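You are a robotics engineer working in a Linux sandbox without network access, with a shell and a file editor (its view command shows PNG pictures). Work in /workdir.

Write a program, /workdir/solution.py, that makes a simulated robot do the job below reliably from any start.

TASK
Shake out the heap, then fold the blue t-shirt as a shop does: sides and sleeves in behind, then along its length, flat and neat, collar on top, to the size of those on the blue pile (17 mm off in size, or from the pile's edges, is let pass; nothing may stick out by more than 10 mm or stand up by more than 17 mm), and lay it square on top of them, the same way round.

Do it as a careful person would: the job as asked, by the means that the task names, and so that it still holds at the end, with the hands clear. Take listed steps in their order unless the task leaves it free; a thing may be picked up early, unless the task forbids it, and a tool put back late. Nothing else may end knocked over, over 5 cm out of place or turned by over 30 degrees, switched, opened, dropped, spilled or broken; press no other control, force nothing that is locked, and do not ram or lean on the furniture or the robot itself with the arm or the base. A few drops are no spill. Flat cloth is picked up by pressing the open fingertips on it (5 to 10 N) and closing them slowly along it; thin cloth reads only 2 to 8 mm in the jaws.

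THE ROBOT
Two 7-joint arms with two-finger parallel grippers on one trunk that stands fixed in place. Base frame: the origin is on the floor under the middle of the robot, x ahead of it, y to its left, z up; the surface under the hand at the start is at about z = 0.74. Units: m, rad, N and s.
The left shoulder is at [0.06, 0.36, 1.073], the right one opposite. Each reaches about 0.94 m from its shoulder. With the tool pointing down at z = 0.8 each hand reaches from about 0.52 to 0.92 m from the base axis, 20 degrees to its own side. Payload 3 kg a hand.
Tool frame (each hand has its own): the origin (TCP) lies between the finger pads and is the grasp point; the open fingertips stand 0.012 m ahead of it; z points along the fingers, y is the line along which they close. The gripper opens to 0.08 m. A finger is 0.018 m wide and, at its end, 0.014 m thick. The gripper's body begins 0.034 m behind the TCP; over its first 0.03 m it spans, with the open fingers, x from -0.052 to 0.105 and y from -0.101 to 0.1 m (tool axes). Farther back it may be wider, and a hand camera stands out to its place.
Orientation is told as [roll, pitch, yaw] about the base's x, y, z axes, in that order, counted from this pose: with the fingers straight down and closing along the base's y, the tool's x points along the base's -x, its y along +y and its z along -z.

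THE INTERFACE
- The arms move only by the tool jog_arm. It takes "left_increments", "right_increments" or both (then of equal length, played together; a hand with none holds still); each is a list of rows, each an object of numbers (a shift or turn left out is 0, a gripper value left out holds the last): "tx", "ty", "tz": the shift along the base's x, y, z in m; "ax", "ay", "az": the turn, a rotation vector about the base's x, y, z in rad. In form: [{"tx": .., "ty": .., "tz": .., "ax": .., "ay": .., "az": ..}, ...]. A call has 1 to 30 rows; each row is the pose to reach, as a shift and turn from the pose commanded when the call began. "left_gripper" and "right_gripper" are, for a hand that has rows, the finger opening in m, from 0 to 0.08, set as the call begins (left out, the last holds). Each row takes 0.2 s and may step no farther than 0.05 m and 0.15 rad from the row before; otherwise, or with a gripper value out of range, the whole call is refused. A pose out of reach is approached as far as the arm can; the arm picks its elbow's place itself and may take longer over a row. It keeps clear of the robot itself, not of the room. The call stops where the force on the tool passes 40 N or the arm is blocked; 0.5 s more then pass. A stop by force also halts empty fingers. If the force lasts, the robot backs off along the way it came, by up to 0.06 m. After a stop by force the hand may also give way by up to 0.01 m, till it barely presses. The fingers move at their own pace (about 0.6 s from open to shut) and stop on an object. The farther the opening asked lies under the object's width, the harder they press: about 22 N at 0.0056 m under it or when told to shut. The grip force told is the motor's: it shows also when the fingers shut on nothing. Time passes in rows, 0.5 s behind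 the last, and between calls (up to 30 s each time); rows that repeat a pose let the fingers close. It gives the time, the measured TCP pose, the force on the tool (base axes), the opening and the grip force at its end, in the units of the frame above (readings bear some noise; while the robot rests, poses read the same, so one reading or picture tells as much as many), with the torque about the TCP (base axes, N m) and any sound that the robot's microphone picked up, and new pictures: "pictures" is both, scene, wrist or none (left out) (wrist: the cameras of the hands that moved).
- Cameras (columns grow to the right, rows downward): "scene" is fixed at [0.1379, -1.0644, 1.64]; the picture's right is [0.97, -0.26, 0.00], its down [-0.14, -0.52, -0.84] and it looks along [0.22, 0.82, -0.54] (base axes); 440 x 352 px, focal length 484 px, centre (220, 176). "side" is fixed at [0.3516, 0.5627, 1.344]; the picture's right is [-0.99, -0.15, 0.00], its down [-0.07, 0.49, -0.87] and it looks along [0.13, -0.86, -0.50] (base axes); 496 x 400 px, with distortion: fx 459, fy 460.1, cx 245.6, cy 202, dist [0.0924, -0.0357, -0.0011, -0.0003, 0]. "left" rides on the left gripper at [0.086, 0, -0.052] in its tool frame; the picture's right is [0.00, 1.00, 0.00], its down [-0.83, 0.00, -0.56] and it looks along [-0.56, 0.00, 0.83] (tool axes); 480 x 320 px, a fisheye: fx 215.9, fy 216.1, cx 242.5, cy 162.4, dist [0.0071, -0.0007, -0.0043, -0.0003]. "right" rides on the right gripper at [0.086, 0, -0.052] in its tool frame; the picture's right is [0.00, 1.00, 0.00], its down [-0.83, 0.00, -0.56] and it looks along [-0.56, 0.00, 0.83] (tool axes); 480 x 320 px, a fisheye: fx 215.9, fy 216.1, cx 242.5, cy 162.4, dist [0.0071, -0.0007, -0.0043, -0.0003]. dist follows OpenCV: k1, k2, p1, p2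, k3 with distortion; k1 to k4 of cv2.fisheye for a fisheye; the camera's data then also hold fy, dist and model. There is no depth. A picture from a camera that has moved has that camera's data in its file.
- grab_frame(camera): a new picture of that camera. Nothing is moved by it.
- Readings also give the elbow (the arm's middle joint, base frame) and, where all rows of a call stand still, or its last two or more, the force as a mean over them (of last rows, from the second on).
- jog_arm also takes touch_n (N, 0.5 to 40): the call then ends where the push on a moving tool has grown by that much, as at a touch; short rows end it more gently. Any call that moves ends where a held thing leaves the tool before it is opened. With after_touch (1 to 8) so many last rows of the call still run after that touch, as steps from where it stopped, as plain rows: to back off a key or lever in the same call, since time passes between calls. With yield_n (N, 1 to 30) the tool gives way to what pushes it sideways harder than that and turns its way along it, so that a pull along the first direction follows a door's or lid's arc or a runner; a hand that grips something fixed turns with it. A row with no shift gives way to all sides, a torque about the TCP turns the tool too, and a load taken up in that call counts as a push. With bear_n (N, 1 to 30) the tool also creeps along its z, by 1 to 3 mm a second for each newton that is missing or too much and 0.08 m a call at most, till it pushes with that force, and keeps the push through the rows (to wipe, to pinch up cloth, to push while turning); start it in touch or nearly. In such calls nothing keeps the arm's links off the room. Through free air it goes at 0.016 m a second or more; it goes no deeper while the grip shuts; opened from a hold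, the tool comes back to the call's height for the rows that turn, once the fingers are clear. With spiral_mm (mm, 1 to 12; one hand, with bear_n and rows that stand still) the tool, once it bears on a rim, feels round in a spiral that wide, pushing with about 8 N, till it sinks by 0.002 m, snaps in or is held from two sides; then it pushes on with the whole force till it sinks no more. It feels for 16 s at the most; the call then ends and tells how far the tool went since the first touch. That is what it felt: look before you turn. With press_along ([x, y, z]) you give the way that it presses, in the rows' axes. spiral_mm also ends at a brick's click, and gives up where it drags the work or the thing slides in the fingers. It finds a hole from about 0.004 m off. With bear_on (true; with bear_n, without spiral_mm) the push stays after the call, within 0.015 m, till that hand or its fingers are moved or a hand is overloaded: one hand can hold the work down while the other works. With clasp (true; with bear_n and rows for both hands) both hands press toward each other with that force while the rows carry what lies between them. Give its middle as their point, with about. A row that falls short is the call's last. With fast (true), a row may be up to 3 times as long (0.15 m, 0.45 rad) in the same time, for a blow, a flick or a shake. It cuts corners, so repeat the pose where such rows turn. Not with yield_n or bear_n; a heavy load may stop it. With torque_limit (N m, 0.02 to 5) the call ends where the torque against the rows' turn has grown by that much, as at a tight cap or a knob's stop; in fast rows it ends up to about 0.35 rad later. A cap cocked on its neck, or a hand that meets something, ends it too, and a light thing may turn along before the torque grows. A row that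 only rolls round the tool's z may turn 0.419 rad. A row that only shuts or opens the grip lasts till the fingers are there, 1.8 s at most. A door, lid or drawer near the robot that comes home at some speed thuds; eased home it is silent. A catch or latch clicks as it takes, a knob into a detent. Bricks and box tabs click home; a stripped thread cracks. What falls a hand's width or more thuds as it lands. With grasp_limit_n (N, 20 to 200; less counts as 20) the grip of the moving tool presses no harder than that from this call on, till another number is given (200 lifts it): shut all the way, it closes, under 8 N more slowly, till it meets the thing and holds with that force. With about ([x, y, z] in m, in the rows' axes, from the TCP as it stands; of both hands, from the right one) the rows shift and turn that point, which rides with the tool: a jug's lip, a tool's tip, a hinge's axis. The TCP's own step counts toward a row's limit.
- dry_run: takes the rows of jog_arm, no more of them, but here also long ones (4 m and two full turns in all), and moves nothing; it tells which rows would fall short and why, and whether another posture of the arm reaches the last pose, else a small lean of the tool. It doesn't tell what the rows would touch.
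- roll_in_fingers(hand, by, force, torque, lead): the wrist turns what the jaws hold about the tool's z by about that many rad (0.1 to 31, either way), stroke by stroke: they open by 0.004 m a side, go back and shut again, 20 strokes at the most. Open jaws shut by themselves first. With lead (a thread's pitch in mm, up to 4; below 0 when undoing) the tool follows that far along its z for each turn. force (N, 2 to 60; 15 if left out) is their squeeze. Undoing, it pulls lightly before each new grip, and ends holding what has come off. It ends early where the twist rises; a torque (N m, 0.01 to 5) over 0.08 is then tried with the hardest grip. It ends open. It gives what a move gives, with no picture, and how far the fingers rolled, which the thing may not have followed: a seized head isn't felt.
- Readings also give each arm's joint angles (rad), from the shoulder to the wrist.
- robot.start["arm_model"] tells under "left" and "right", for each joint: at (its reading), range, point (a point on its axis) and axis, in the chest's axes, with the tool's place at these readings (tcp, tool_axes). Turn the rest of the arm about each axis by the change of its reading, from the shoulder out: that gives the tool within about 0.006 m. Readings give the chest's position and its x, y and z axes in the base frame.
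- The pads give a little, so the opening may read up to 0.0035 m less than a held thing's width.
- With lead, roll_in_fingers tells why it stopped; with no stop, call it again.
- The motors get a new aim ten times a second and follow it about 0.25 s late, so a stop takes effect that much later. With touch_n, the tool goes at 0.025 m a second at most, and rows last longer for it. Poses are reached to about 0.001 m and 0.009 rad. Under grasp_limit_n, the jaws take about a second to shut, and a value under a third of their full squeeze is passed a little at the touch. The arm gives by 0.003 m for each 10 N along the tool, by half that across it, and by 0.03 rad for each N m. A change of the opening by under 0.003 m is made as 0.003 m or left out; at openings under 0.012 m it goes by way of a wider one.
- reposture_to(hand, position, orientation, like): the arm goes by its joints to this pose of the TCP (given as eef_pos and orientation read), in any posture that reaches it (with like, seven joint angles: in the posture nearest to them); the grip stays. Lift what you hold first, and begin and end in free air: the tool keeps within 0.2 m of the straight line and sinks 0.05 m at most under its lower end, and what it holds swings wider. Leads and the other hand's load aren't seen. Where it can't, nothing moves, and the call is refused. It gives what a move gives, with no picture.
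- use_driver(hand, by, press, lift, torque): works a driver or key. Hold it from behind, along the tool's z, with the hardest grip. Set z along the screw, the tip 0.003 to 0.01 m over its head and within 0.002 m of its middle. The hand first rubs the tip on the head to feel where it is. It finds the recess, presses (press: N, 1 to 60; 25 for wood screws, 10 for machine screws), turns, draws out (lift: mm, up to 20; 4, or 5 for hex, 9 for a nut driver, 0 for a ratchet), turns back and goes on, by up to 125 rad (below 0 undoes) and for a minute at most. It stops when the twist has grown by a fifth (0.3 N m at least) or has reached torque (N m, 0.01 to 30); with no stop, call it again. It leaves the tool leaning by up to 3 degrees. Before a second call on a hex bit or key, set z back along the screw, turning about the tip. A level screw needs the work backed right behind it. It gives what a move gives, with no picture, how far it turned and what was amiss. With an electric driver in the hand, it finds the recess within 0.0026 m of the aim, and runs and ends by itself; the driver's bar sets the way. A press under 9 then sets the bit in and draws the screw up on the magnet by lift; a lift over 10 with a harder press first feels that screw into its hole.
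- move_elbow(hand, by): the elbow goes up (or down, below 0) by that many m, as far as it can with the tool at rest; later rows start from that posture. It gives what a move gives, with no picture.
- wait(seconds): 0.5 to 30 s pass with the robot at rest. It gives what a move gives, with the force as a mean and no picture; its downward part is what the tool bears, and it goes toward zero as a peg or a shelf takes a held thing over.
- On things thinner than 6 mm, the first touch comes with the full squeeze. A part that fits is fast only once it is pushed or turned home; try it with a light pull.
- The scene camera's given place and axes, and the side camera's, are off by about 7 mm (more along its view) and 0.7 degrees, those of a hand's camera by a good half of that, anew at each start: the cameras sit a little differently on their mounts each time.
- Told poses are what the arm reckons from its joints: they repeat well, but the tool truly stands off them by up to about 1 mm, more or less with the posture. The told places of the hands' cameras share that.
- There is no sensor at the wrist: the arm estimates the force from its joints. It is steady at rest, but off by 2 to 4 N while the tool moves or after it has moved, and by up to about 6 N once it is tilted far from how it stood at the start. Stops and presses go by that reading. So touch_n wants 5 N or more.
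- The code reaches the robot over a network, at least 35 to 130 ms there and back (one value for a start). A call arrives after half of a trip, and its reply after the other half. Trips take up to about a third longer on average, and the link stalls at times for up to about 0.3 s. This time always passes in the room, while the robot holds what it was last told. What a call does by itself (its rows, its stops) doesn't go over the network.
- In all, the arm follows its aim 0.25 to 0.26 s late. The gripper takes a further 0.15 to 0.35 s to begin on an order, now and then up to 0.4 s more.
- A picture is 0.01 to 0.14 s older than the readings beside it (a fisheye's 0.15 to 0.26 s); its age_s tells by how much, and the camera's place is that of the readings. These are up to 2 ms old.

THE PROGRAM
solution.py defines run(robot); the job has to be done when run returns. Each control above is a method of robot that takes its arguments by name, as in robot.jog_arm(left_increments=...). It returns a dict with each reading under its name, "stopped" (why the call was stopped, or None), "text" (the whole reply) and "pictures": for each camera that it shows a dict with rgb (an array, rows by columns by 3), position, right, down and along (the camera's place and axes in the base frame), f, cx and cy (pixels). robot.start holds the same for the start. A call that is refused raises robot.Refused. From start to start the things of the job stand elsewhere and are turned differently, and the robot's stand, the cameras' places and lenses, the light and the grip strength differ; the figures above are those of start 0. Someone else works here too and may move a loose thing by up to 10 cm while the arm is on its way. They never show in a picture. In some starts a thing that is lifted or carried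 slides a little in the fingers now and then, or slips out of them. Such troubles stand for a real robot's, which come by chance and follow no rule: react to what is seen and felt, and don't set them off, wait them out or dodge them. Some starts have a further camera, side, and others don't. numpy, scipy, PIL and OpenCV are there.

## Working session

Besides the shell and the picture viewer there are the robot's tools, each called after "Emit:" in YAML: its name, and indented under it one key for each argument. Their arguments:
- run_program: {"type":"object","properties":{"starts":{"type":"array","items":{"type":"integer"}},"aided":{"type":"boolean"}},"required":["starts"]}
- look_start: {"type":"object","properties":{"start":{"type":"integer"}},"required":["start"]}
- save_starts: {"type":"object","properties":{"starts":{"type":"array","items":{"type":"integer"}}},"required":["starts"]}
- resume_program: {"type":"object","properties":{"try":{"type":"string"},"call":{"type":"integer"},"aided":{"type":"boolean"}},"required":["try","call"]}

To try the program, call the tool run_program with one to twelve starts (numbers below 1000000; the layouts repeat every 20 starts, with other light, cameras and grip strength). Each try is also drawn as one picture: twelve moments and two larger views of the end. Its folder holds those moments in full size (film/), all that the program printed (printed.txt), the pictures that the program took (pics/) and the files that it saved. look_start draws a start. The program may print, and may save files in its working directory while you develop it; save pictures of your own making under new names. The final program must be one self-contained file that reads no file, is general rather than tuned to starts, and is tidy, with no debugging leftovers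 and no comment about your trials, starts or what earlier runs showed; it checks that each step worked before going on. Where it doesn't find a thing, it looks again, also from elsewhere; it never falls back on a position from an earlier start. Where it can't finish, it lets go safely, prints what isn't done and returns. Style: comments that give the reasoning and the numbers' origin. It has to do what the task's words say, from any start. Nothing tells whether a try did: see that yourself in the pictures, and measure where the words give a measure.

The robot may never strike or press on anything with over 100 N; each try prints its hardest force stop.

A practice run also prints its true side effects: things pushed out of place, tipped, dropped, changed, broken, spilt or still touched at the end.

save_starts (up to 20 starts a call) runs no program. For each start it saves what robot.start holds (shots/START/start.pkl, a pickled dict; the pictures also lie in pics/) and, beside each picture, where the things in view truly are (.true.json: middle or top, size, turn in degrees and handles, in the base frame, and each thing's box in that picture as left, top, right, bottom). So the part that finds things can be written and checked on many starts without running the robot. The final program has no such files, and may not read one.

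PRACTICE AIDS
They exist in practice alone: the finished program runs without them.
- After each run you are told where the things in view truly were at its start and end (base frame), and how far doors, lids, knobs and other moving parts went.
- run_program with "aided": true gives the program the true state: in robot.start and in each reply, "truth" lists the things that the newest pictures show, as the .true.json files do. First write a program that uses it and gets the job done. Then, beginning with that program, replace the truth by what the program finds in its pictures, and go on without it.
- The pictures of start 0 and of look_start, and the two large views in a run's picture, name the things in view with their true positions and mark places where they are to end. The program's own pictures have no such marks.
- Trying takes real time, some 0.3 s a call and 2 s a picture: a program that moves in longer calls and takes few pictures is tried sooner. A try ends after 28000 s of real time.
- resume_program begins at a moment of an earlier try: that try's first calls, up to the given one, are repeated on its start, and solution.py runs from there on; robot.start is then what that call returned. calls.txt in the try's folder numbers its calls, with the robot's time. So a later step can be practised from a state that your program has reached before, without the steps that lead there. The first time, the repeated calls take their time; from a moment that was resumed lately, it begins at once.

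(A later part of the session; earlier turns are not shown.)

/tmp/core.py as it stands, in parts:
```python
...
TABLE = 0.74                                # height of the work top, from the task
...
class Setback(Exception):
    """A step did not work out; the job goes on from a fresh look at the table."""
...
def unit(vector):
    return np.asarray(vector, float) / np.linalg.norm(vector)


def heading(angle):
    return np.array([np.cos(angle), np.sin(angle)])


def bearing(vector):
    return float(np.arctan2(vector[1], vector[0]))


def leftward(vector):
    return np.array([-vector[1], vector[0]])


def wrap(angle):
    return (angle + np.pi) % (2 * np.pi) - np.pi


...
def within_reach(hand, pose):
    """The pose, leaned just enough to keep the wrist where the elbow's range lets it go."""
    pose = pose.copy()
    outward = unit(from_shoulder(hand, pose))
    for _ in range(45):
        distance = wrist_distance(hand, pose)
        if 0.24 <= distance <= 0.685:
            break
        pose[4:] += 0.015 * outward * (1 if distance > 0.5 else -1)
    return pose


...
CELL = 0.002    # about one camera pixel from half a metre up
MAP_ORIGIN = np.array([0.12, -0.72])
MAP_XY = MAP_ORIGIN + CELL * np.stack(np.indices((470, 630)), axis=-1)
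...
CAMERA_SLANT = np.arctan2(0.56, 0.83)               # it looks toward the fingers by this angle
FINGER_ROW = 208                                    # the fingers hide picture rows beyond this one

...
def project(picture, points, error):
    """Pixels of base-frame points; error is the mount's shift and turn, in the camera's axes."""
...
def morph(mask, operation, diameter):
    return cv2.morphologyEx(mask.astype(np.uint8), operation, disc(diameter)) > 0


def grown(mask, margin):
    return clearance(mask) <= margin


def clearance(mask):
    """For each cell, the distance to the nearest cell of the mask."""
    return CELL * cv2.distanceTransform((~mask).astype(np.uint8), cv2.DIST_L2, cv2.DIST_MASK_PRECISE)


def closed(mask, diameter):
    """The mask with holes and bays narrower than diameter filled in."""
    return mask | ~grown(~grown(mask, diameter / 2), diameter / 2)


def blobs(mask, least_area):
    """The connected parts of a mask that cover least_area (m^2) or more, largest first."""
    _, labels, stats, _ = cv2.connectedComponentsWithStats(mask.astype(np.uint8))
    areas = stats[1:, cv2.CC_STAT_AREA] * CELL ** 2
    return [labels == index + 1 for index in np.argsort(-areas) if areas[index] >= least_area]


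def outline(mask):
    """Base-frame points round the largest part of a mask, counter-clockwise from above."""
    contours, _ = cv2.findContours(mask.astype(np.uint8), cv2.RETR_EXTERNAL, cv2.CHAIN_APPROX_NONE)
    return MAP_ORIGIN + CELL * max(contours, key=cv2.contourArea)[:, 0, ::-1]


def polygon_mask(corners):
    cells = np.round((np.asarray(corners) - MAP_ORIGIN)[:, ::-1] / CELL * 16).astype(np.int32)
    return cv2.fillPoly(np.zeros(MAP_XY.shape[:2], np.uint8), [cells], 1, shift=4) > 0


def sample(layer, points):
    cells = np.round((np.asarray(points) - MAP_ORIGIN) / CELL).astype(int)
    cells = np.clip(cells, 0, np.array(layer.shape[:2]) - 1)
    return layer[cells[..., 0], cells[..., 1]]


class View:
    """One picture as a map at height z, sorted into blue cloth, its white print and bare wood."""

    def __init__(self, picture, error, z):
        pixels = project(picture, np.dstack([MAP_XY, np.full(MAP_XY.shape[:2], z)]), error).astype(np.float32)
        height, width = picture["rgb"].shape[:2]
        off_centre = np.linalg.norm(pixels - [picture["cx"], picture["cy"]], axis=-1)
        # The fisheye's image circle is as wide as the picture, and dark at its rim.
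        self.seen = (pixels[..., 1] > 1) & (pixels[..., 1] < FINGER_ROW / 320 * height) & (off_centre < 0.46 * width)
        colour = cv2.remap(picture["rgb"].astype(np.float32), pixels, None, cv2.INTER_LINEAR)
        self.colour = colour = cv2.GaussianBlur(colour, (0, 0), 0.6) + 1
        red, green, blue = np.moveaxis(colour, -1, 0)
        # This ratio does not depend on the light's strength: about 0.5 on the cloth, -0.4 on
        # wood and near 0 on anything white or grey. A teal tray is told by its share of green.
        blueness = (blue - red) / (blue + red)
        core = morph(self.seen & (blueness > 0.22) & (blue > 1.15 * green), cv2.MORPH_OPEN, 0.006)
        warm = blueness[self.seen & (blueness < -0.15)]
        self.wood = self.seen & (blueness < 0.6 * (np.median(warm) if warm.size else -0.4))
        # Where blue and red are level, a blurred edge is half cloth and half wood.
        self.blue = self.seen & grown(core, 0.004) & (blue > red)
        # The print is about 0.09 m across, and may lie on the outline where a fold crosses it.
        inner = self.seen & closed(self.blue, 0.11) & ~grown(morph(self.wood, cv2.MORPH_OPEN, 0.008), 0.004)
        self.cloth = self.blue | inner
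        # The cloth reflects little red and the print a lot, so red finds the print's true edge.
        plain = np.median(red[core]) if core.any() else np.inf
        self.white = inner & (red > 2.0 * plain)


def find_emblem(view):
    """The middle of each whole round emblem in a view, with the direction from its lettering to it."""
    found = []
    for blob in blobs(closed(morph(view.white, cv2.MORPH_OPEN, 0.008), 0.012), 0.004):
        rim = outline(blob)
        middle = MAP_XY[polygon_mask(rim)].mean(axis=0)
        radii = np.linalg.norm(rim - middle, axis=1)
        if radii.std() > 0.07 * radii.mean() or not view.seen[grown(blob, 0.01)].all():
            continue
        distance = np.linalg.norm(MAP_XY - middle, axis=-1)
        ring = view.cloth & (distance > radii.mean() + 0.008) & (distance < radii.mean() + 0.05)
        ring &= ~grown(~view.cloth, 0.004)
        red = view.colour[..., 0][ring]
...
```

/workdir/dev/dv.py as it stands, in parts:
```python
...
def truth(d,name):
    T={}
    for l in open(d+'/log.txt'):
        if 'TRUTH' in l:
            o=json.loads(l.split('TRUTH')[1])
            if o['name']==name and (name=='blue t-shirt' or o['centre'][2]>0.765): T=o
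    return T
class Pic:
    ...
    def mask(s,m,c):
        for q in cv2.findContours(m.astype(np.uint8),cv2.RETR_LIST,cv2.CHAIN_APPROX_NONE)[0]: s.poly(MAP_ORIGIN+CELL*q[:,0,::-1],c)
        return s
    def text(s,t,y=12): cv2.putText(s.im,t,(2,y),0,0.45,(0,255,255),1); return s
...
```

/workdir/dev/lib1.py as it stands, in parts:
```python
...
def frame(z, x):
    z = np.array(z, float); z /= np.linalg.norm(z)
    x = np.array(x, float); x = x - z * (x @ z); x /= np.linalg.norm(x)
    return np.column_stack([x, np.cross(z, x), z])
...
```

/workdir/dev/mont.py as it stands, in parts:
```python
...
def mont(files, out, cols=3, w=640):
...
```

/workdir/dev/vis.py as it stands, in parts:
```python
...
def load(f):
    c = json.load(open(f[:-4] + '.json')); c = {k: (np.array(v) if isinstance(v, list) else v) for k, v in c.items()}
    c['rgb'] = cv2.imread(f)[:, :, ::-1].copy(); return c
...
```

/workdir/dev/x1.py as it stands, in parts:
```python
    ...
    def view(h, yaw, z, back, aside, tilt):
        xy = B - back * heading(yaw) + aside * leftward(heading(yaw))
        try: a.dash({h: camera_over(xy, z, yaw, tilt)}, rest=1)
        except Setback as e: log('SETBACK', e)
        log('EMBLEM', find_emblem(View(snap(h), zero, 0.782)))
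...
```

View /workdir/view/m.png

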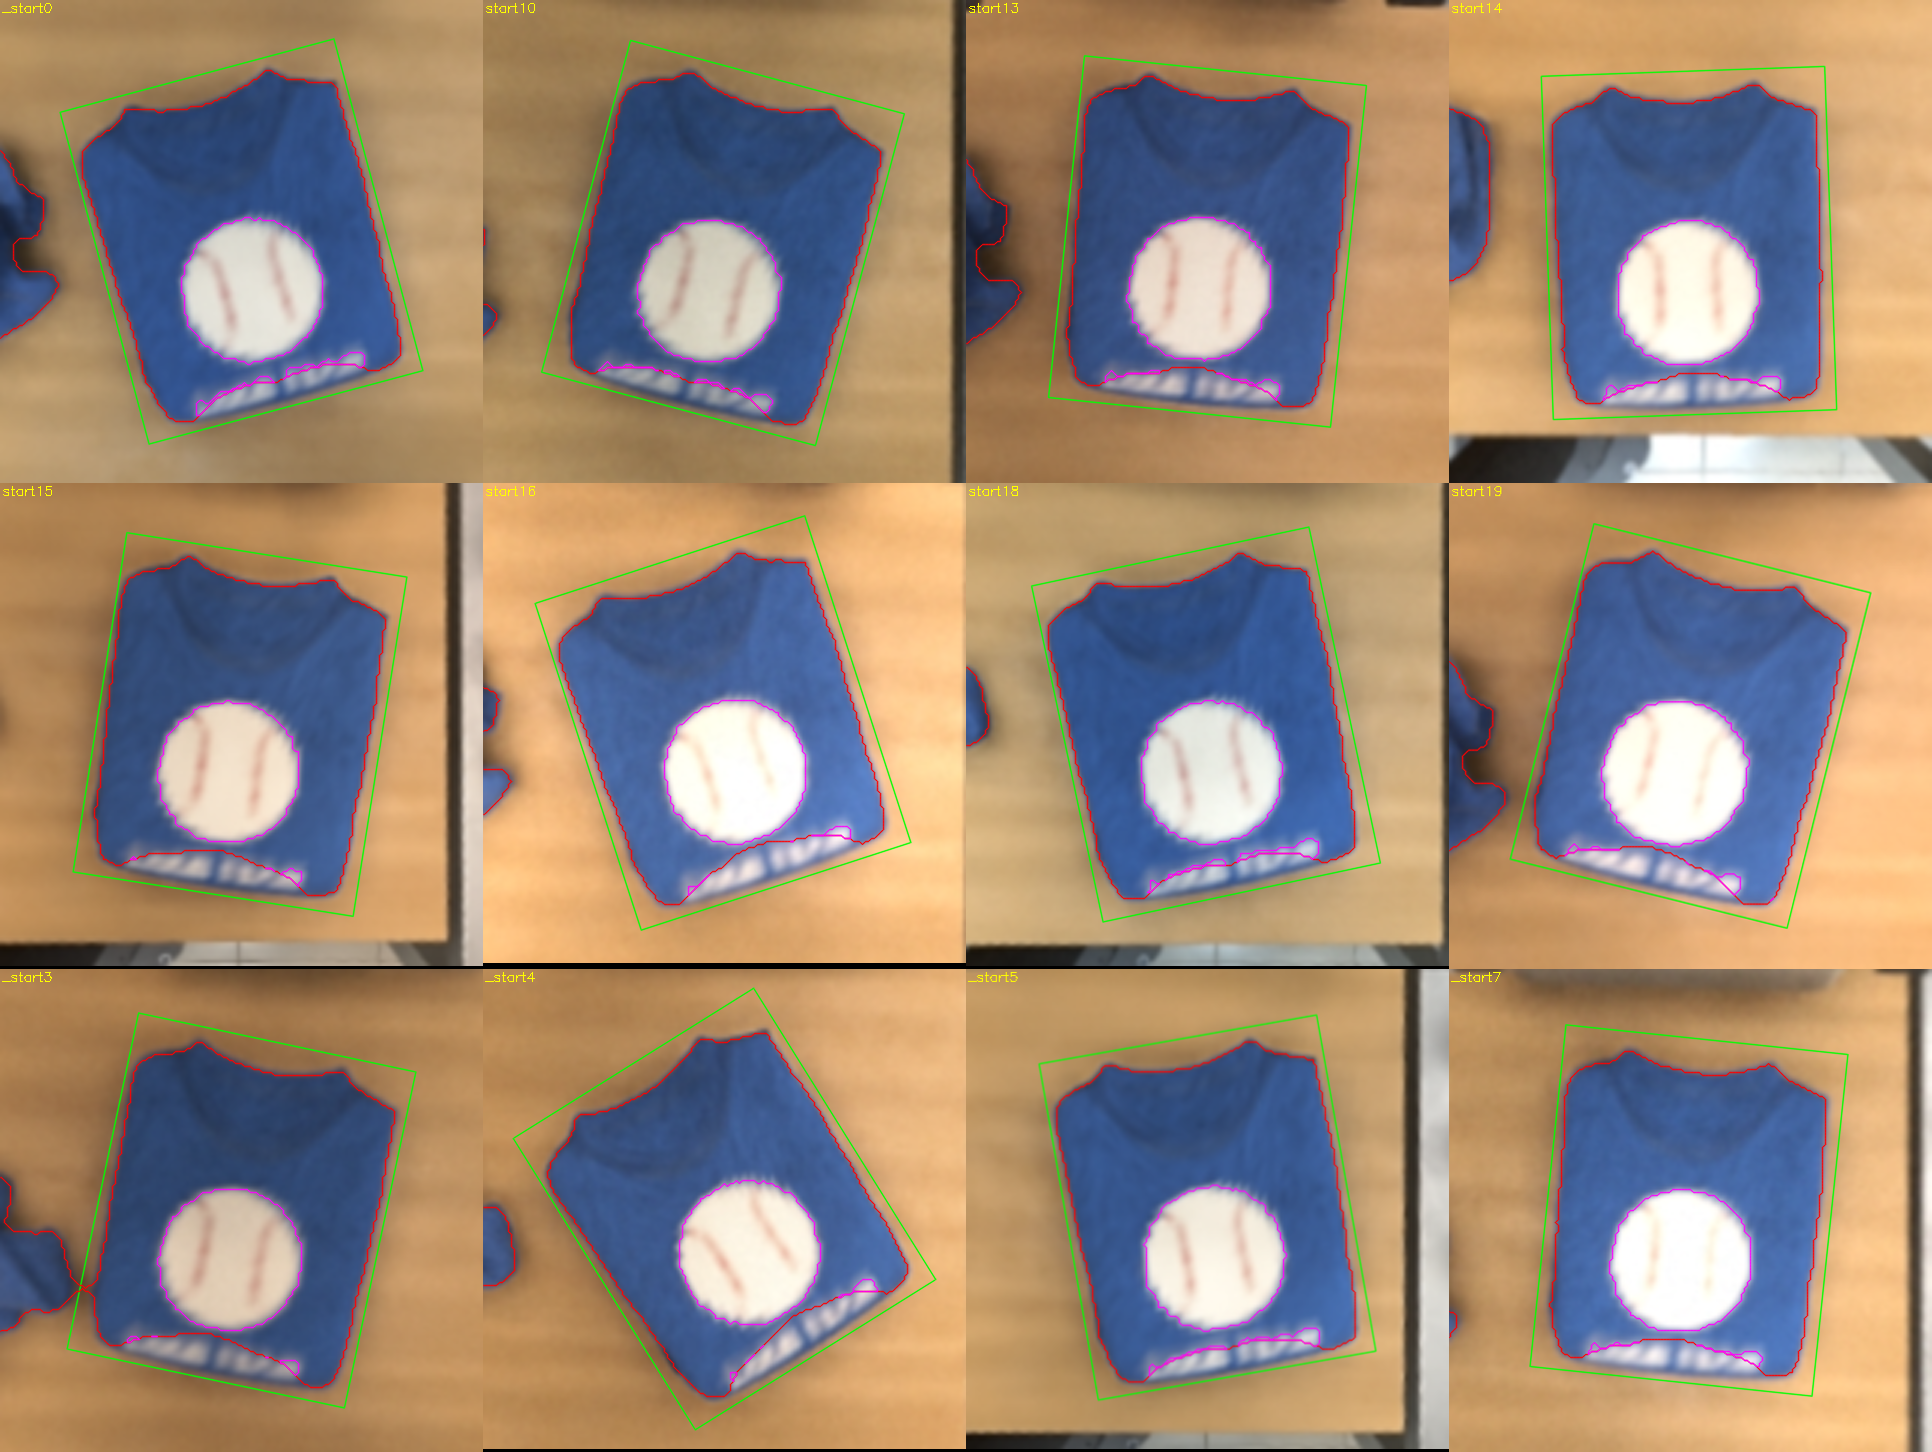

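```bash
cd /workdir; python3 - <<'E'
import re
s=open('src/a_arms.py').read()
s=s.replace("if 0.24 <= distance <= 0.685:","if 0.18 <= distance <= 0.685:")
open('src/a_arms.py','w').write(s)
s=open('src/b_eyes.py').read()
s=s[:s.index('class View:')]
s=s.replace('''def closed(mask, diameter):
    """The mask with holes and bays narrower than diameter filled in."""
    return mask | ~grown(~grown(mask, diameter / 2), diameter / 2)


''','''def area(mask):
    return mask.sum() * CELL ** 2


''')
s=s.replace('''def sample(layer''','''def hull_mask(points):
    return polygon_mask(cv2.convexHull(np.asarray(points, np.float32))[:, 0])


def sample(layer''')
s+='''class View:
    """One picture as a map at height z, sorted into blue cloth, its white print and bare wood."""

    def __init__(self, picture, error, z):
        self.eye, self.z = np.asarray(picture["position"]), z
        pixels = project(picture, np.dstack([MAP_XY, np.full(MAP_XY.shape[:2], z)]), error).astype(np.float32)
        height, width = picture["rgb"].shape[:2]
        off_centre = np.linalg.norm(pixels - [picture["cx"], picture["cy"]], axis=-1)
        # The fisheye's image circle is as wide as the picture, and dark at its rim.
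        self.seen = (pixels[..., 1] > 1) & (pixels[..., 1] < FINGER_ROW * height) & (off_centre < 0.46 * width)
        colour = cv2.remap(picture["rgb"].astype(np.float32), pixels, None, cv2.INTER_LINEAR)
        self.colour = cv2.GaussianBlur(colour, (0, 0), 0.6) + 1
        red, green, blue = np.moveaxis(self.colour, -1, 0)

        # These ratios do not depend on the light's strength. Blueness is about 0.5 on the cloth,
        # -0.4 on wood and near 0 on anything white or grey; the share of green tells wood from
        # red or yellow things, and the cloth from teal ones.
        blueness = (blue - red) / (blue + red)
        hue = (green - blue) / np.maximum(red - blue, 1)
        warm = self.seen & (blueness < -0.15)
        wood_blueness, wood_hue = (np.median(blueness[warm]), np.median(hue[warm])) if warm.any() else (-0.4, 0.55)
        self.wood = self.seen & (np.abs(blueness / wood_blueness - 1.1) < 0.5) & (np.abs(hue - wood_hue) < 0.22)
        core = morph(self.seen & (blueness > 0.22) & (blue > 1.15 * green), cv2.MORPH_OPEN, 0.006)
        # Where blue is nearly level with red, a blurred edge is half cloth and half wood.
        blue_cloth = self.seen & grown(core, 0.004) & (blueness > -0.05)

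        # The print is what is neither blue nor wood within the cloth's hull, an emblem's radius
        # deep at most; it lies on the outline where a fold crosses it.
        inner = np.zeros_like(core)
        for blob in blobs(blue_cloth, 0.003):
            inner |= hull_mask(outline(blob)) & grown(blob, 0.05)
        inner &= self.seen & ~grown(morph(self.wood, cv2.MORPH_OPEN, 0.008), 0.003)
        self.cloth = blue_cloth | inner
        # The cloth reflects little red and the print a lot.
        self.white = inner & (red > 2.0 * np.median(red[core])) if core.any() else inner

    def shadow_of(self, corners, top):
        """The cells that a block with this footprint, from the table up to top, covers in the map."""
        scales = [(self.eye[2] - self.z) / (self.eye[2] - z) for z in (TABLE, top)]
        return hull_mask(np.vstack([self.eye[:2] + (corners - self.eye[:2]) * scale for scale in scales]))

    def emblem_near(self, place, within):
        """The middle of the whole, round emblem that lies nearest to place, or None."""
        found = []
        for blob in blobs(morph(morph(self.white, cv2.MORPH_OPEN, 0.008), cv2.MORPH_CLOSE, 0.008), 0.004):
            rim = outline(blob)
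            middle = MAP_XY[polygon_mask(rim)].mean(axis=0)
            radii = np.linalg.norm(rim - middle, axis=1)
            if radii.std() < 0.07 * radii.mean() and self.seen[grown(blob, 0.006)].all():
                found.append((np.linalg.norm(middle - place), tuple(middle)))
        return np.array(min(found)[1]) if found and min(found)[0] < within else None


class Frame:
    """A place and a direction on the table: v runs along a shirt toward its collar, u to v's left."""

    def __init__(self, origin, along):
        self.origin, self.along = np.asarray(origin, float), unit(along)
        self.across = leftward(self.along)

    def at(self, u, v):
        return self.origin + np.multiply.outer(u, self.across) + np.multiply.outer(v, self.along)

    def local(self, points):
        offset = np.asarray(points) - self.origin
        return offset @ self.across, offset @ self.along


class Pile(Frame):
    """The top shirt of the pile, measured in a view from above; the origin is its middle."""

    def __init__(self, view, emblem):
        offset = MAP_XY - emblem
        distance = np.linalg.norm(offset, axis=-1)
        blob = next(part for part in blobs(view.cloth & (distance < 0.19), 0) if sample(part, emblem))
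        rim = outline(blob)
        gap = np.minimum(clearance(blob ^ morph(blob, cv2.MORPH_ERODE, 0.004)), 0.006)

        # A folded shirt is its own mirror image, and the cap on the gaps discounts a heap that touches it.
        def lopsidedness(frame):
            u, v = frame.local(rim)
            return sample(gap, frame.at(-u, v)).mean()
        axis = min((Frame(emblem + shift * leftward(heading(angle)), heading(angle))
                    for angle in np.radians(np.arange(0, 180, 0.5)) for shift in (-0.002, 0, 0.002)),
                   key=lopsidedness)
        # The lettering lies under the emblem, on the side away from the collar.
        lettering = view.white & blob & (distance > 0.055) & (distance < 0.09)
        if lettering.any() and offset[lettering].mean(axis=0) @ axis.along > 0:
            axis = Frame(axis.origin, -axis.along)

        u, v = axis.local(rim)
        flank = (np.abs(v - 0.03) < 0.07) & (np.abs(u) < 0.11)
        middle = np.abs(u) < 0.065
        if not ((flank & (u > 0)).any() and (flank & (u < 0)).any()):
            raise Setback("the pile's sides are hidden")
        left, right = np.median(u[flank & (u > 0)]), np.median(u[flank & (u < 0)])
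        fold, collar = np.median(v[middle & (v < 0)]), v[middle].max()
        super().__init__(axis.at((left + right) / 2, (fold + collar) / 2), axis.along)
        self.width, self.length, self.top, self.emblem = left - right, collar - fold, view.z, emblem

    def corners(self, margin=0.0):
        return self.at((self.width / 2 + margin) * np.array([1, -1, -1, 1]),
                       (self.length / 2 + margin) * np.array([1, 1, -1, -1]))

'''
s=s.replace("FINGER_ROW = 208                                    # the fingers hide picture rows beyond this one","FINGER_ROW = 0.66                                   # share of the picture's rows above the fingers")
open('src/b_eyes.py','w').write(s)
E
cat src/a_arms.py src/b_eyes.py > /tmp/core.py; cat > dev/t_pile.py <<'E'
from dv import *
import time
cal=pickle.load(open('/tmp/cal.pkl','rb')); ims=[]
for d in sorted(glob.glob('runs/019_*')):
    F=[f for f in sorted(glob.glob(d+'/pics/*.png')) if '000_' not in f]
    x=cal[d]; t=truth(d,'folded blue t-shirt'); c=np.array(t['centre'][:2]); T=Frame(c,heading(np.radians(t['yaw']+90))); line=d[-7:]
    for k in (7,4,1):
        v=View(load(F[k]),x[9:],x[2]); t0=time.time(); P=Pile(v,v.emblem_near(c,0.2)); u,w=T.local(P.origin)
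        line+=' | u %.1f v %.1f a %.1f size %.0f %.0f'%(u*1e3,w*1e3,np.degrees(wrap(bearing(P.along)-bearing(T.along))),P.width*1e3,P.length*1e3)
    print(line,'%.2f'%(time.time()-t0))
    if len(ims)<6:
        v=View(load(F[0]),x[3:9],0.743)
        ims.append(Pic(v.colour,(0.2,1.0),(-0.55,0.52),1).mask(v.cloth,(0,0,255)).mask(v.wood,(0,255,0)).mask(v.white,(255,0,255)).mask(v.shadow_of(P.corners(0.014),x[2]),(255,255,0)).text(d[-7:]).im)
mont(ims,'view/m.png',3,560)
E
python3 dev/t_pile.py
```

```text
_start0 | u -0.0 v -0.4 a 1.0 size 178 216 | u -0.2 v 2.6 a 0.5 size 179 219 | u 4.0 v 3.5 a 1.0 size 188 222 0.11Traceback (most recent call last):
  File "/workdir/dev/t_pile.py", line 8, in <module>
    v=View(load(F[k]),x[9:],x[2]); t0=time.time(); P=Pile(v,v.emblem_near(c,0.2)); u,w=T.local(P.origin)
                                                     ~~~~^^^^^^^^^^^^^^^^^^^^^^^^
  File "/tmp/core.py", line 348, in __init__
    offset = MAP_XY - emblem
             ~~~~~~~^~~~~~~~
TypeError: unsupported operand type(s) for -: 'float' and 'NoneType'
```

View /workdir/view/m.png

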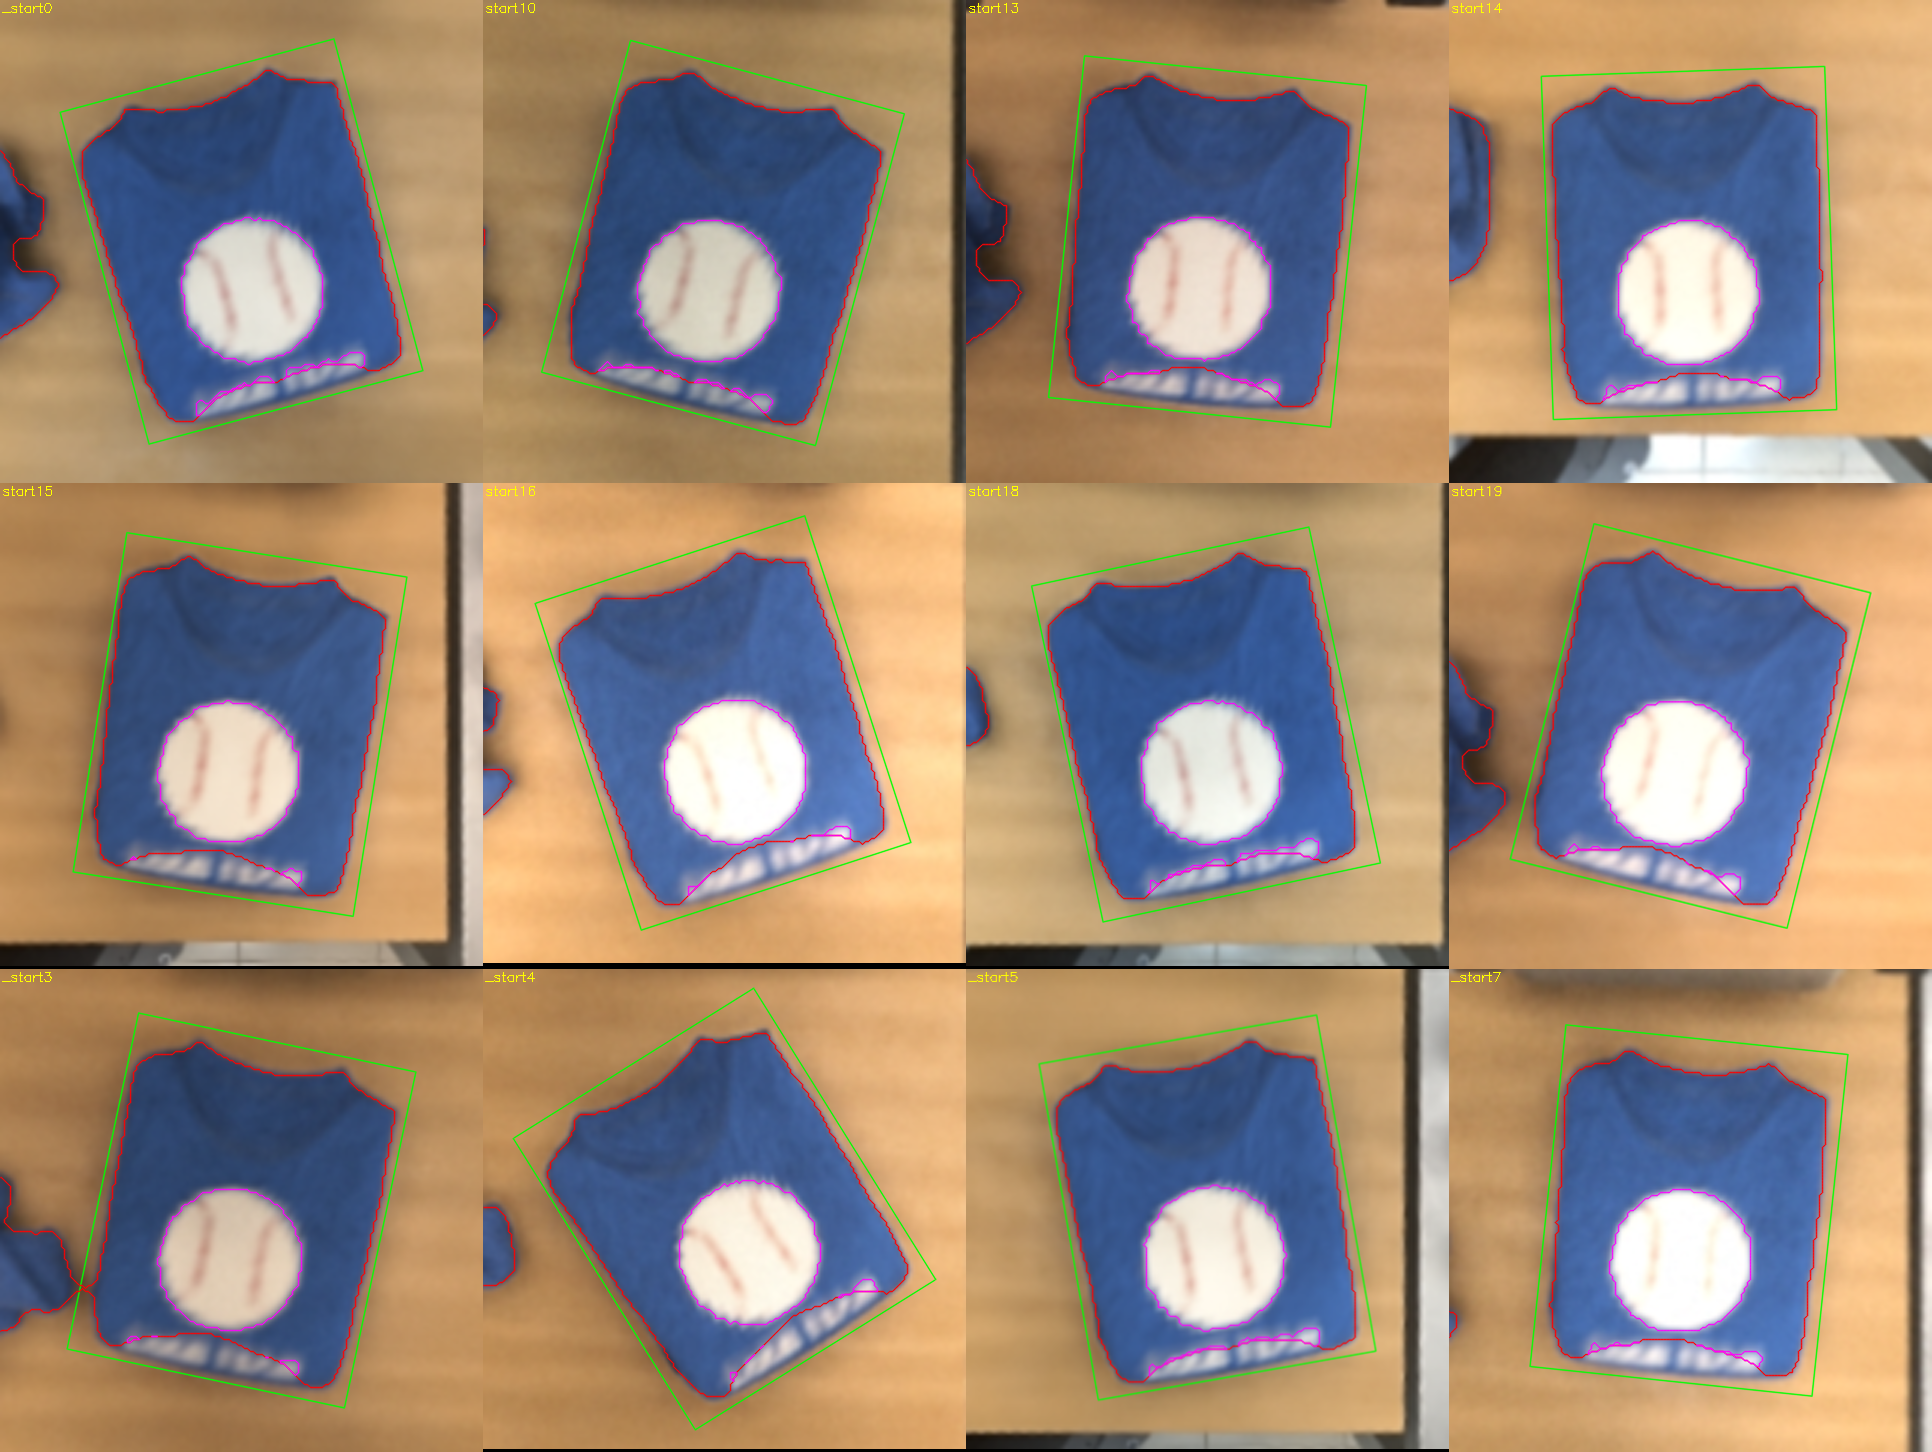

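```bash
cd /workdir; python3 - <<'E'
s=open('src/b_eyes.py').read()
s=s.replace("for blob in blobs(morph(morph(self.white, cv2.MORPH_OPEN, 0.008), cv2.MORPH_CLOSE, 0.008), 0.004):","for blob in blobs(morph(self.white, cv2.MORPH_OPEN, 0.04), 0.004):    # the opening drops the lettering")
s=s.replace("""        # The cloth reflects little red and the print a lot.
        self.white = inner & (red > 2.0 * np.median(red[core])) if core.any() else inner""","""        # The print reflects about four times as much red as the cloth; its edge lies halfway.
        self.white = inner & (red > 2.5 * np.median(red[core])) if core.any() else inner""")
open('src/b_eyes.py','w').write(s)
E
cat src/a_arms.py src/b_eyes.py > /tmp/core.py; python3 dev/t_pile.py
```

```text
_start0 | u -0.0 v -0.4 a 1.0 size 178 216 | u -0.2 v 2.6 a 0.5 size 179 219 | u 4.0 v 3.5 a 1.0 size 188 222 0.10
start10 | u -0.7 v -0.5 a 1.0 size 178 215 | u -2.6 v -2.4 a 0.5 size 179 215 | u 4.1 v -1.5 a 1.0 size 188 215 0.11
start13 | u 0.3 v 1.0 a 0.5 size 175 210 | u 1.8 v 2.9 a -0.0 size 179 213 | u 8.8 v 2.7 a 2.0 size 190 212 0.10
start14 | u -0.2 v -0.8 a -0.5 size 175 210 | u -0.1 v 3.5 a -0.5 size 177 218 | u 5.3 v 3.0 a 1.0 size 186 218 0.11
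start15 | u 1.2 v 0.1 a 1.0 size 174 212 | u -0.8 v 3.5 a 0.0 size 177 217 | u 6.9 v 2.5 a 2.5 size 188 215 0.11
start16 | u 0.8 v 0.2 a 1.0 size 176 213 | u 0.3 v 2.2 a 0.5 size 176 214 | u 5.4 v 5.0 a 1.5 size 185 217 0.12
start18 | u 1.3 v 0.6 a 0.0 size 176 213 | u 0.8 v 3.9 a 0.0 size 179 221 | u 6.4 v 6.6 a 0.5 size 187 223 0.11
start19 | u 1.3 v 0.6 a 1.0 size 176 214 | u 1.5 v -0.5 a 0.5 size 180 216 | u 11.0 v 0.3 a 3.0 size 190 212 0.11
_start3 | u -0.9 v -0.8 a 1.0 size 176 212 | u -0.9 v -0.8 a 0.5 size 177 212 | u 2.8 v -2.6 a 1.0 size 184 211 0.12
_start4 | u 0.3 v -0.3 a 1.0 size 176 213 | u 0.3 v 0.6 a 0.5 size 176 215 | u 4.9 v 6.6 a 1.0 size 184 221 0.11
_start5 | u -0.4 v -1.0 a 0.5 size 177 214 | u -0.7 v 2.1 a 0.5 size 178 220 | u 6.0 v 6.8 a 1.5 size 188 221 0.13
_start7 | u 0.4 v -1.2 a 1.0 size 174 211 | u 2.8 v -0.3 a 1.0 size 179 212 | u 12.5 v 0.3 a 4.5 size 190 211 0.13
```

View /workdir/view/m.png

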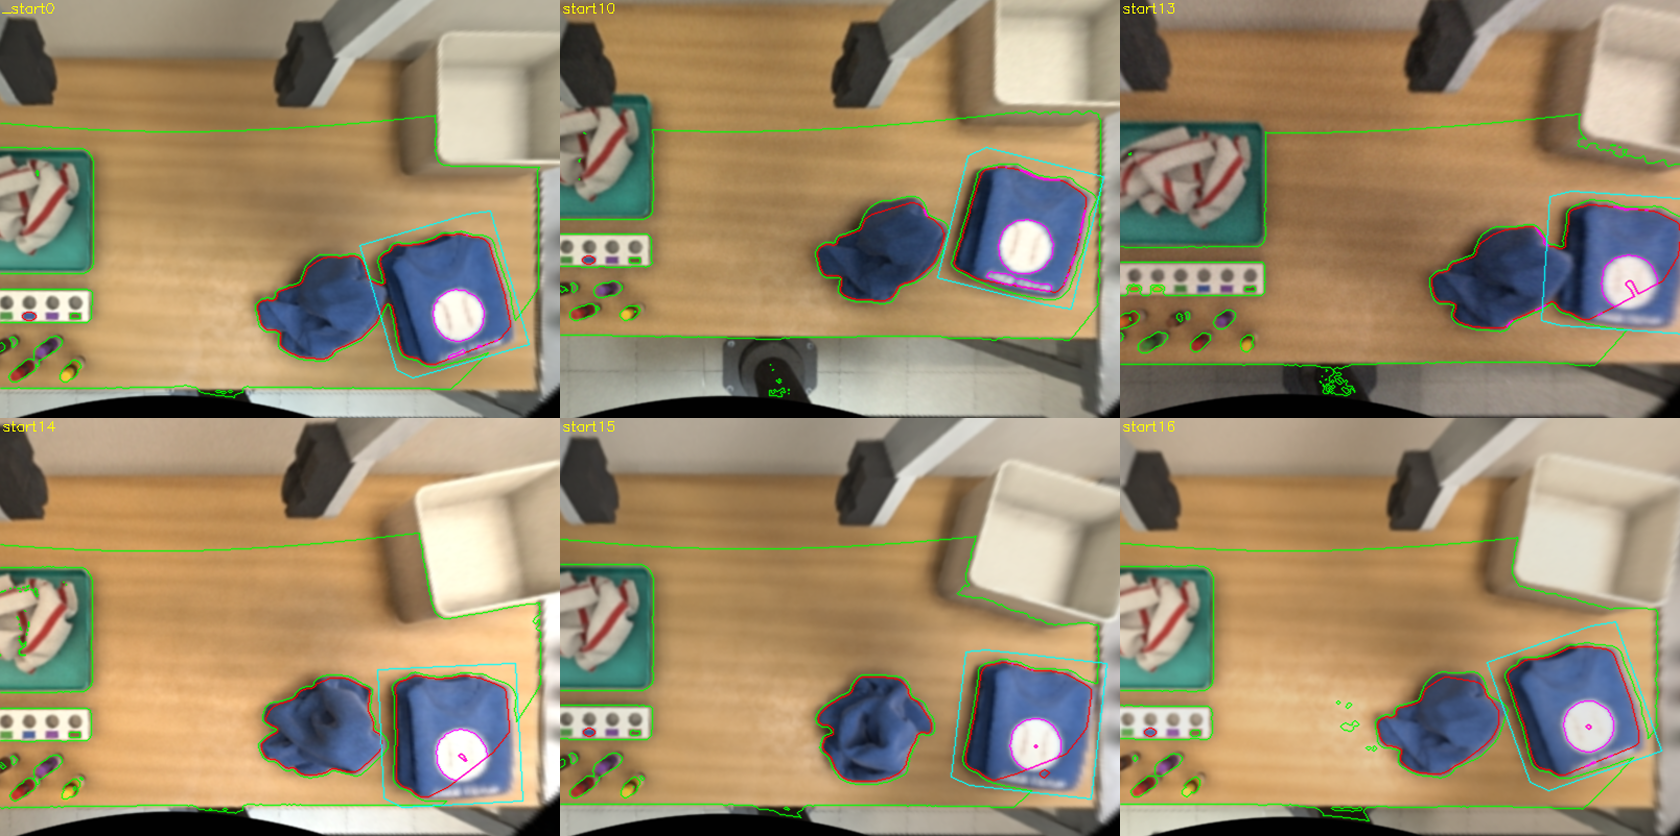

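```bash
cd /workdir; python3 - <<'E'
s=open('src/b_eyes.py').read()
s=s.replace("""        core = morph(self.seen & (blueness > 0.22) & (blue > 1.15 * green), cv2.MORPH_OPEN, 0.006)
""","""        bluish = self.seen & (blue > 1.15 * green)
        core = morph(bluish & (blueness > 0.22), cv2.MORPH_OPEN, 0.006)
        core |= bluish & (blueness > 0.12) & grown(core, 0.04)     # seen aslant, the cloth has a pale sheen
""")
s+='''
class Table:
    """What lies where on the table, from several views at the table's height."""

    THING = 0.085   # every other thing is taken to be this tall, as a basket or a small bottle is

    def __init__(self, views, pile, earlier=None):
        hidden = [view.shadow_of(pile.corners(0.016), pile.top) for view in views]
        seen = [view.seen & ~shadow for view, shadow in zip(views, hidden)]
        self.seen = np.any(seen, axis=0)
        # Raised cloth looks wider than it is; where any view shows wood, there is none.
        cloth = np.any([view.cloth & visible for view, visible in zip(views, seen)], axis=0)
        cloth &= ~np.any([grown(view.wood, 0.003) & ~view.cloth for view in views], axis=0)
        parts = blobs(morph(cloth, cv2.MORPH_OPEN, 0.004), 0.002)
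        self.shirt = polygon_mask(outline(parts[0])) if parts else None
        self.white = np.any([view.white & visible for view, visible in zip(views, seen)], axis=0)
        self.cut_off = bool(parts) and not np.any([view.seen for view in views], axis=0)[grown(parts[0], 0.01)].all()

        bare = [grown(view.wood | view.cloth, 0.004) | shadow for view, shadow in zip(views, hidden)]
        if earlier is None:
            top = blobs(morph(np.any([view.wood for view in views], axis=0), cv2.MORPH_OPEN, 0.012), 0)[0]
            depth = top.sum(axis=0)
            free_run = top[:, depth > 0.9 * depth.max()]
            self.edge = MAP_ORIGIN[0] + CELL * np.median(free_run.argmax(axis=0))
            self.wall = MAP_ORIGIN[0] + CELL * (len(top) - 1 - np.median(free_run[::-1].argmax(axis=0)))
            self.things = np.ones_like(cloth)
        else:
            self.edge, self.wall, self.things = earlier.edge, earlier.wall, earlier.things.copy()
        beyond = (MAP_XY[..., 0] < self.edge + 0.01) | (MAP_XY[..., 0] > self.wall - 0.01)
        # A thing stands where no view shows the bare top through it, at its foot or at its head:
        # the shaded side of a pale thing mirrors the wood, and then only its rim gives it away.
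        known = np.any([view.seen for view in views], axis=0)
        foot = known & ~np.any([open_ & view.seen for view, open_ in zip(views, bare)], axis=0)
        head = np.any([view.raised(view.seen, self.THING) for view in views], axis=0)
        head &= ~np.any([view.raised((open_ | beyond) & view.seen, self.THING) for view, open_ in zip(views, bare)], axis=0)
        self.things = morph(((self.things & ~known) | foot | head) & ~beyond, cv2.MORPH_OPEN, 0.008)

        on_pile = polygon_mask(pile.corners(0.016))
        self.height = np.select([MAP_XY[..., 0] > self.wall - 0.015, grown(self.things, 0.006), on_pile],
                                [1.0, self.THING, pile.top - TABLE + 0.004], 0.0)
        self.hand_room = clearance(self.height >= self.THING)
        self.cloth_room = clearance(self.things | beyond | on_pile)

'''
s=s.replace('''    def emblem_near(''','''    def raised(self, mask, height):
        """Where the cells of a mask lie if what they show stands this much higher than the map."""
        scale = 1 - height / (self.eye[2] - self.z)
        row, column = (1 - scale) * (self.eye[:2] - MAP_ORIGIN) / CELL
        shrink = np.array([[scale, 0, column], [0, scale, row]])
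        return cv2.warpAffine(mask.astype(np.uint8), shrink, mask.shape[::-1], flags=cv2.INTER_NEAREST) > 0

    def emblem_near(''')
open('src/b_eyes.py','w').write(s)
E
cat src/a_arms.py src/b_eyes.py > /tmp/core.py; cat > dev/t_tab.py <<'E'
from dv import *
import time
cal=pickle.load(open('/tmp/cal.pkl','rb')); ims=[]
for d in sorted(glob.glob('runs/019_*')):
    F=[f for f in sorted(glob.glob(d+'/pics/*.png')) if '000_' not in f]
    x=cal[d]; t=truth(d,'folded blue t-shirt'); c=np.array(t['centre'][:2])
    v=View(load(F[7]),x[9:],x[2]); P=Pile(v,v.emblem_near(c,0.2)); t0=time.time()
    V=[View(load(f),x[3:9] if 'left' in f else x[9:],0.743) for f in F[:4]]
    T=Table(V,P); print(d[-7:],'%.3f %.3f'%(T.edge,T.wall),T.cut_off,area(T.shirt),time.time()-t0)
    if len(ims)<6: ims.append(Pic(np.where(V[1].seen[...,None],V[1].colour,V[3].colour),(0.2,1.0),(-0.55,0.52),1).mask(T.shirt,(0,0,255)).mask(T.things,(0,255,0)).text(d[-7:]).im)
mont(ims,'view/m.png',3,500)
E
python3 dev/t_tab.py
```

```text
_start0 0.256 0.896 False 0.025928 0.46932053565979004
start10 0.354 0.998 False 0.025736 0.4845693111419678
start13 0.302 0.948 False 0.026284 0.47930002212524414
start14 0.256 0.896 False 0.026344 0.4543766975402832
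start15 0.254 0.896 False 0.025768 0.49218130111694336
start16 0.256 0.898 False 0.025488 0.4745452404022217
start18 0.256 0.894 False 0.025887999999999998 0.5231297016143799
start19 0.252 0.896 False 0.026916 0.5075078010559082
_start3 0.352 1.000 False 0.02454 0.4829413890838623
_start4 0.254 0.898 False 0.0248 0.4902923107147217
_start5 0.256 0.898 False 0.026656 0.47752881050109863
_start7 0.256 0.894 False 0.026652 0.44788670539855957
```

View /workdir/view/m.png

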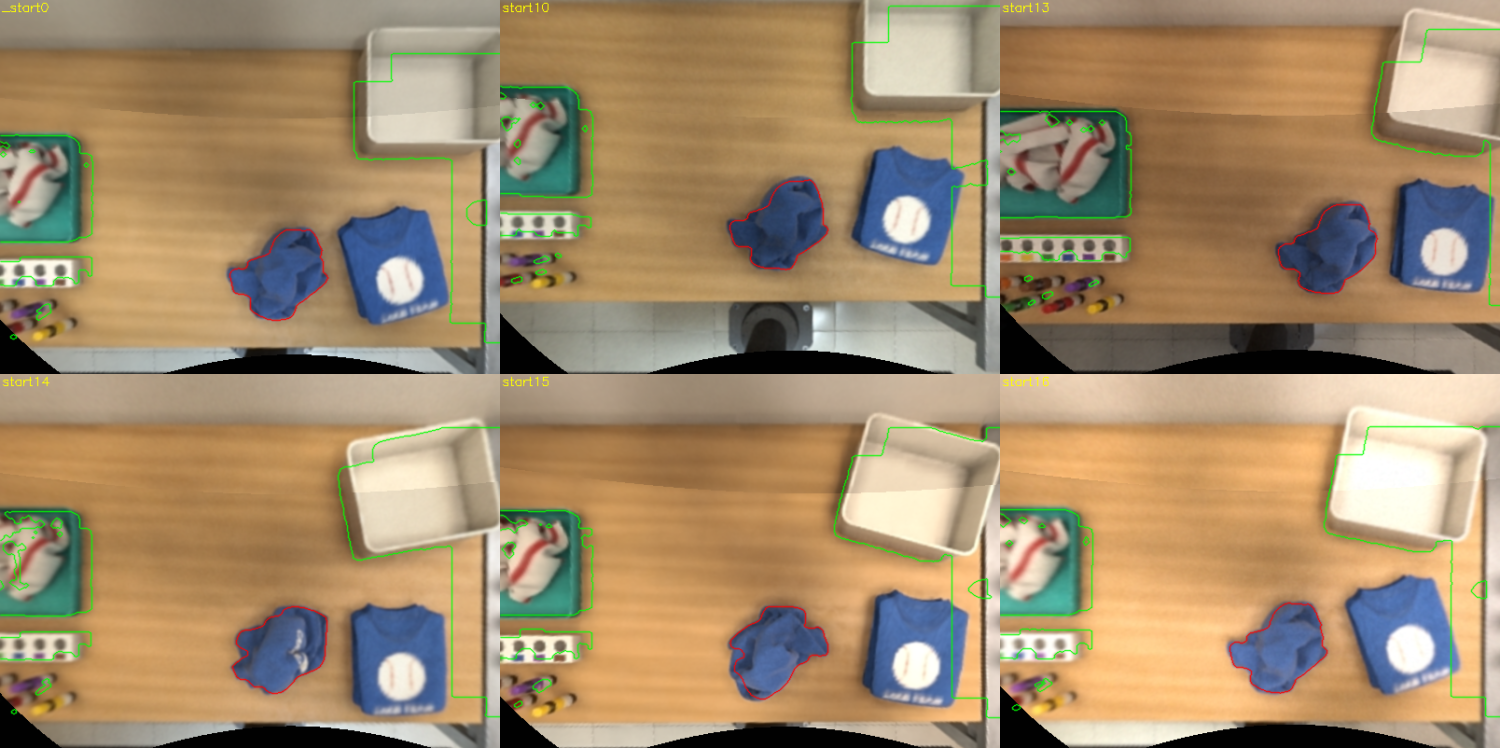

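```bash
cd /workdir; python3 - <<'E'
s=open('src/b_eyes.py').read()
i=s.index("        bare = [grown(view.wood"); j=s.index("        on_pile = polygon_mask")
s=s[:i]+'''        if earlier is None:
            top = blobs(morph(np.any([view.wood for view in views], axis=0), cv2.MORPH_OPEN, 0.012), 0)[0]
            depth = top.sum(axis=0)
            free_run = top[:, depth > 0.9 * depth.max()]
            self.edge = MAP_ORIGIN[0] + CELL * np.median(free_run.argmax(axis=0))
            self.wall = MAP_ORIGIN[0] + CELL * (len(top) - 1 - np.median(free_run[::-1].argmax(axis=0)))
        else:
            self.edge, self.wall = earlier.edge, earlier.wall
        beyond = (MAP_XY[..., 0] < self.edge + 0.01) | (MAP_XY[..., 0] > self.wall - 0.02)

        # Each camera reports the things on its own side. A glint on the wood shows in one view
        # only, a real thing in all. What is seen may be a thing's foot or its head, so both count.
        bare = [view.wood | (grown(view.cloth, 0.008) & ~self.edge_of(view)) | shadow for view, shadow in zip(views, hidden)]
        bare = [morph(open_, cv2.MORPH_CLOSE, 0.008) & view.seen for view, open_ in zip(views, bare)]
        never_bare = ~np.any(bare, axis=0)
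        aside = [np.abs(MAP_XY[..., 1] - view.eye[1]) for view in views]
        found, known = np.zeros_like(cloth), np.zeros_like(cloth)
        for view, open_, distance in zip(views, bare, aside):
            own = view.seen & (distance < np.min(aside, axis=0) + 0.02)
            known |= own
            for part in blobs(own & ~open_ & ~beyond, 0.0001):
                if (part & never_bare).any():
                    found |= part | view.raised(part, self.THING)
        self.things = found | (~known & ~beyond & (earlier.things if earlier else True))

'''+s[j:]
s=s.replace("(grown(view.cloth, 0.008) & ~self.edge_of(view))","grown(view.cloth & morph(view.cloth, cv2.MORPH_OPEN, 0.004), 0.006)")
s=s.replace("view.wood | grown(view.cloth & morph(view.cloth, cv2.MORPH_OPEN, 0.004), 0.006) | shadow","view.wood | grown(view.cloth, 0.006) | shadow")
s=s.replace('''        inner = np.zeros_like(core)
        for blob in blobs(blue_cloth, 0.003):
            inner |= hull_mask(outline(blob)) & grown(blob, 0.05)
        inner &= self.seen & ~grown(morph(self.wood, cv2.MORPH_OPEN, 0.008), 0.003)
        self.cloth = blue_cloth | inner
''','''        inner, self.cloth = np.zeros_like(core), np.zeros_like(core)
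        for blob in blobs(blue_cloth, 0.002):      # anything smaller is some other blue thing
            inner |= hull_mask(outline(blob)) & grown(blob, 0.05)
            self.cloth |= blob
        inner &= self.seen & ~grown(morph(self.wood, cv2.MORPH_OPEN, 0.008), 0.003)
        self.cloth |= inner
''')
open('src/b_eyes.py','w').write(s)
E
cat src/a_arms.py src/b_eyes.py > /tmp/core.py; sed -i 's/if len(ims)<6: ims.append(Pic(np.where(V\[1\].seen\[...,None\],V\[1\].colour,V\[3\].colour)/if d[-2:] in ("t0","13","16","t7","19","t3"): ims.append(Pic(np.where(V[0].seen[...,None],V[0].colour,V[2].colour)/' dev/t_tab.py; python3 dev/t_tab.py | tail -2
```

```text
_start5 0.256 0.898 False 0.026656 0.485492467880249
_start7 0.256 0.894 False 0.026652 0.517643928527832
```

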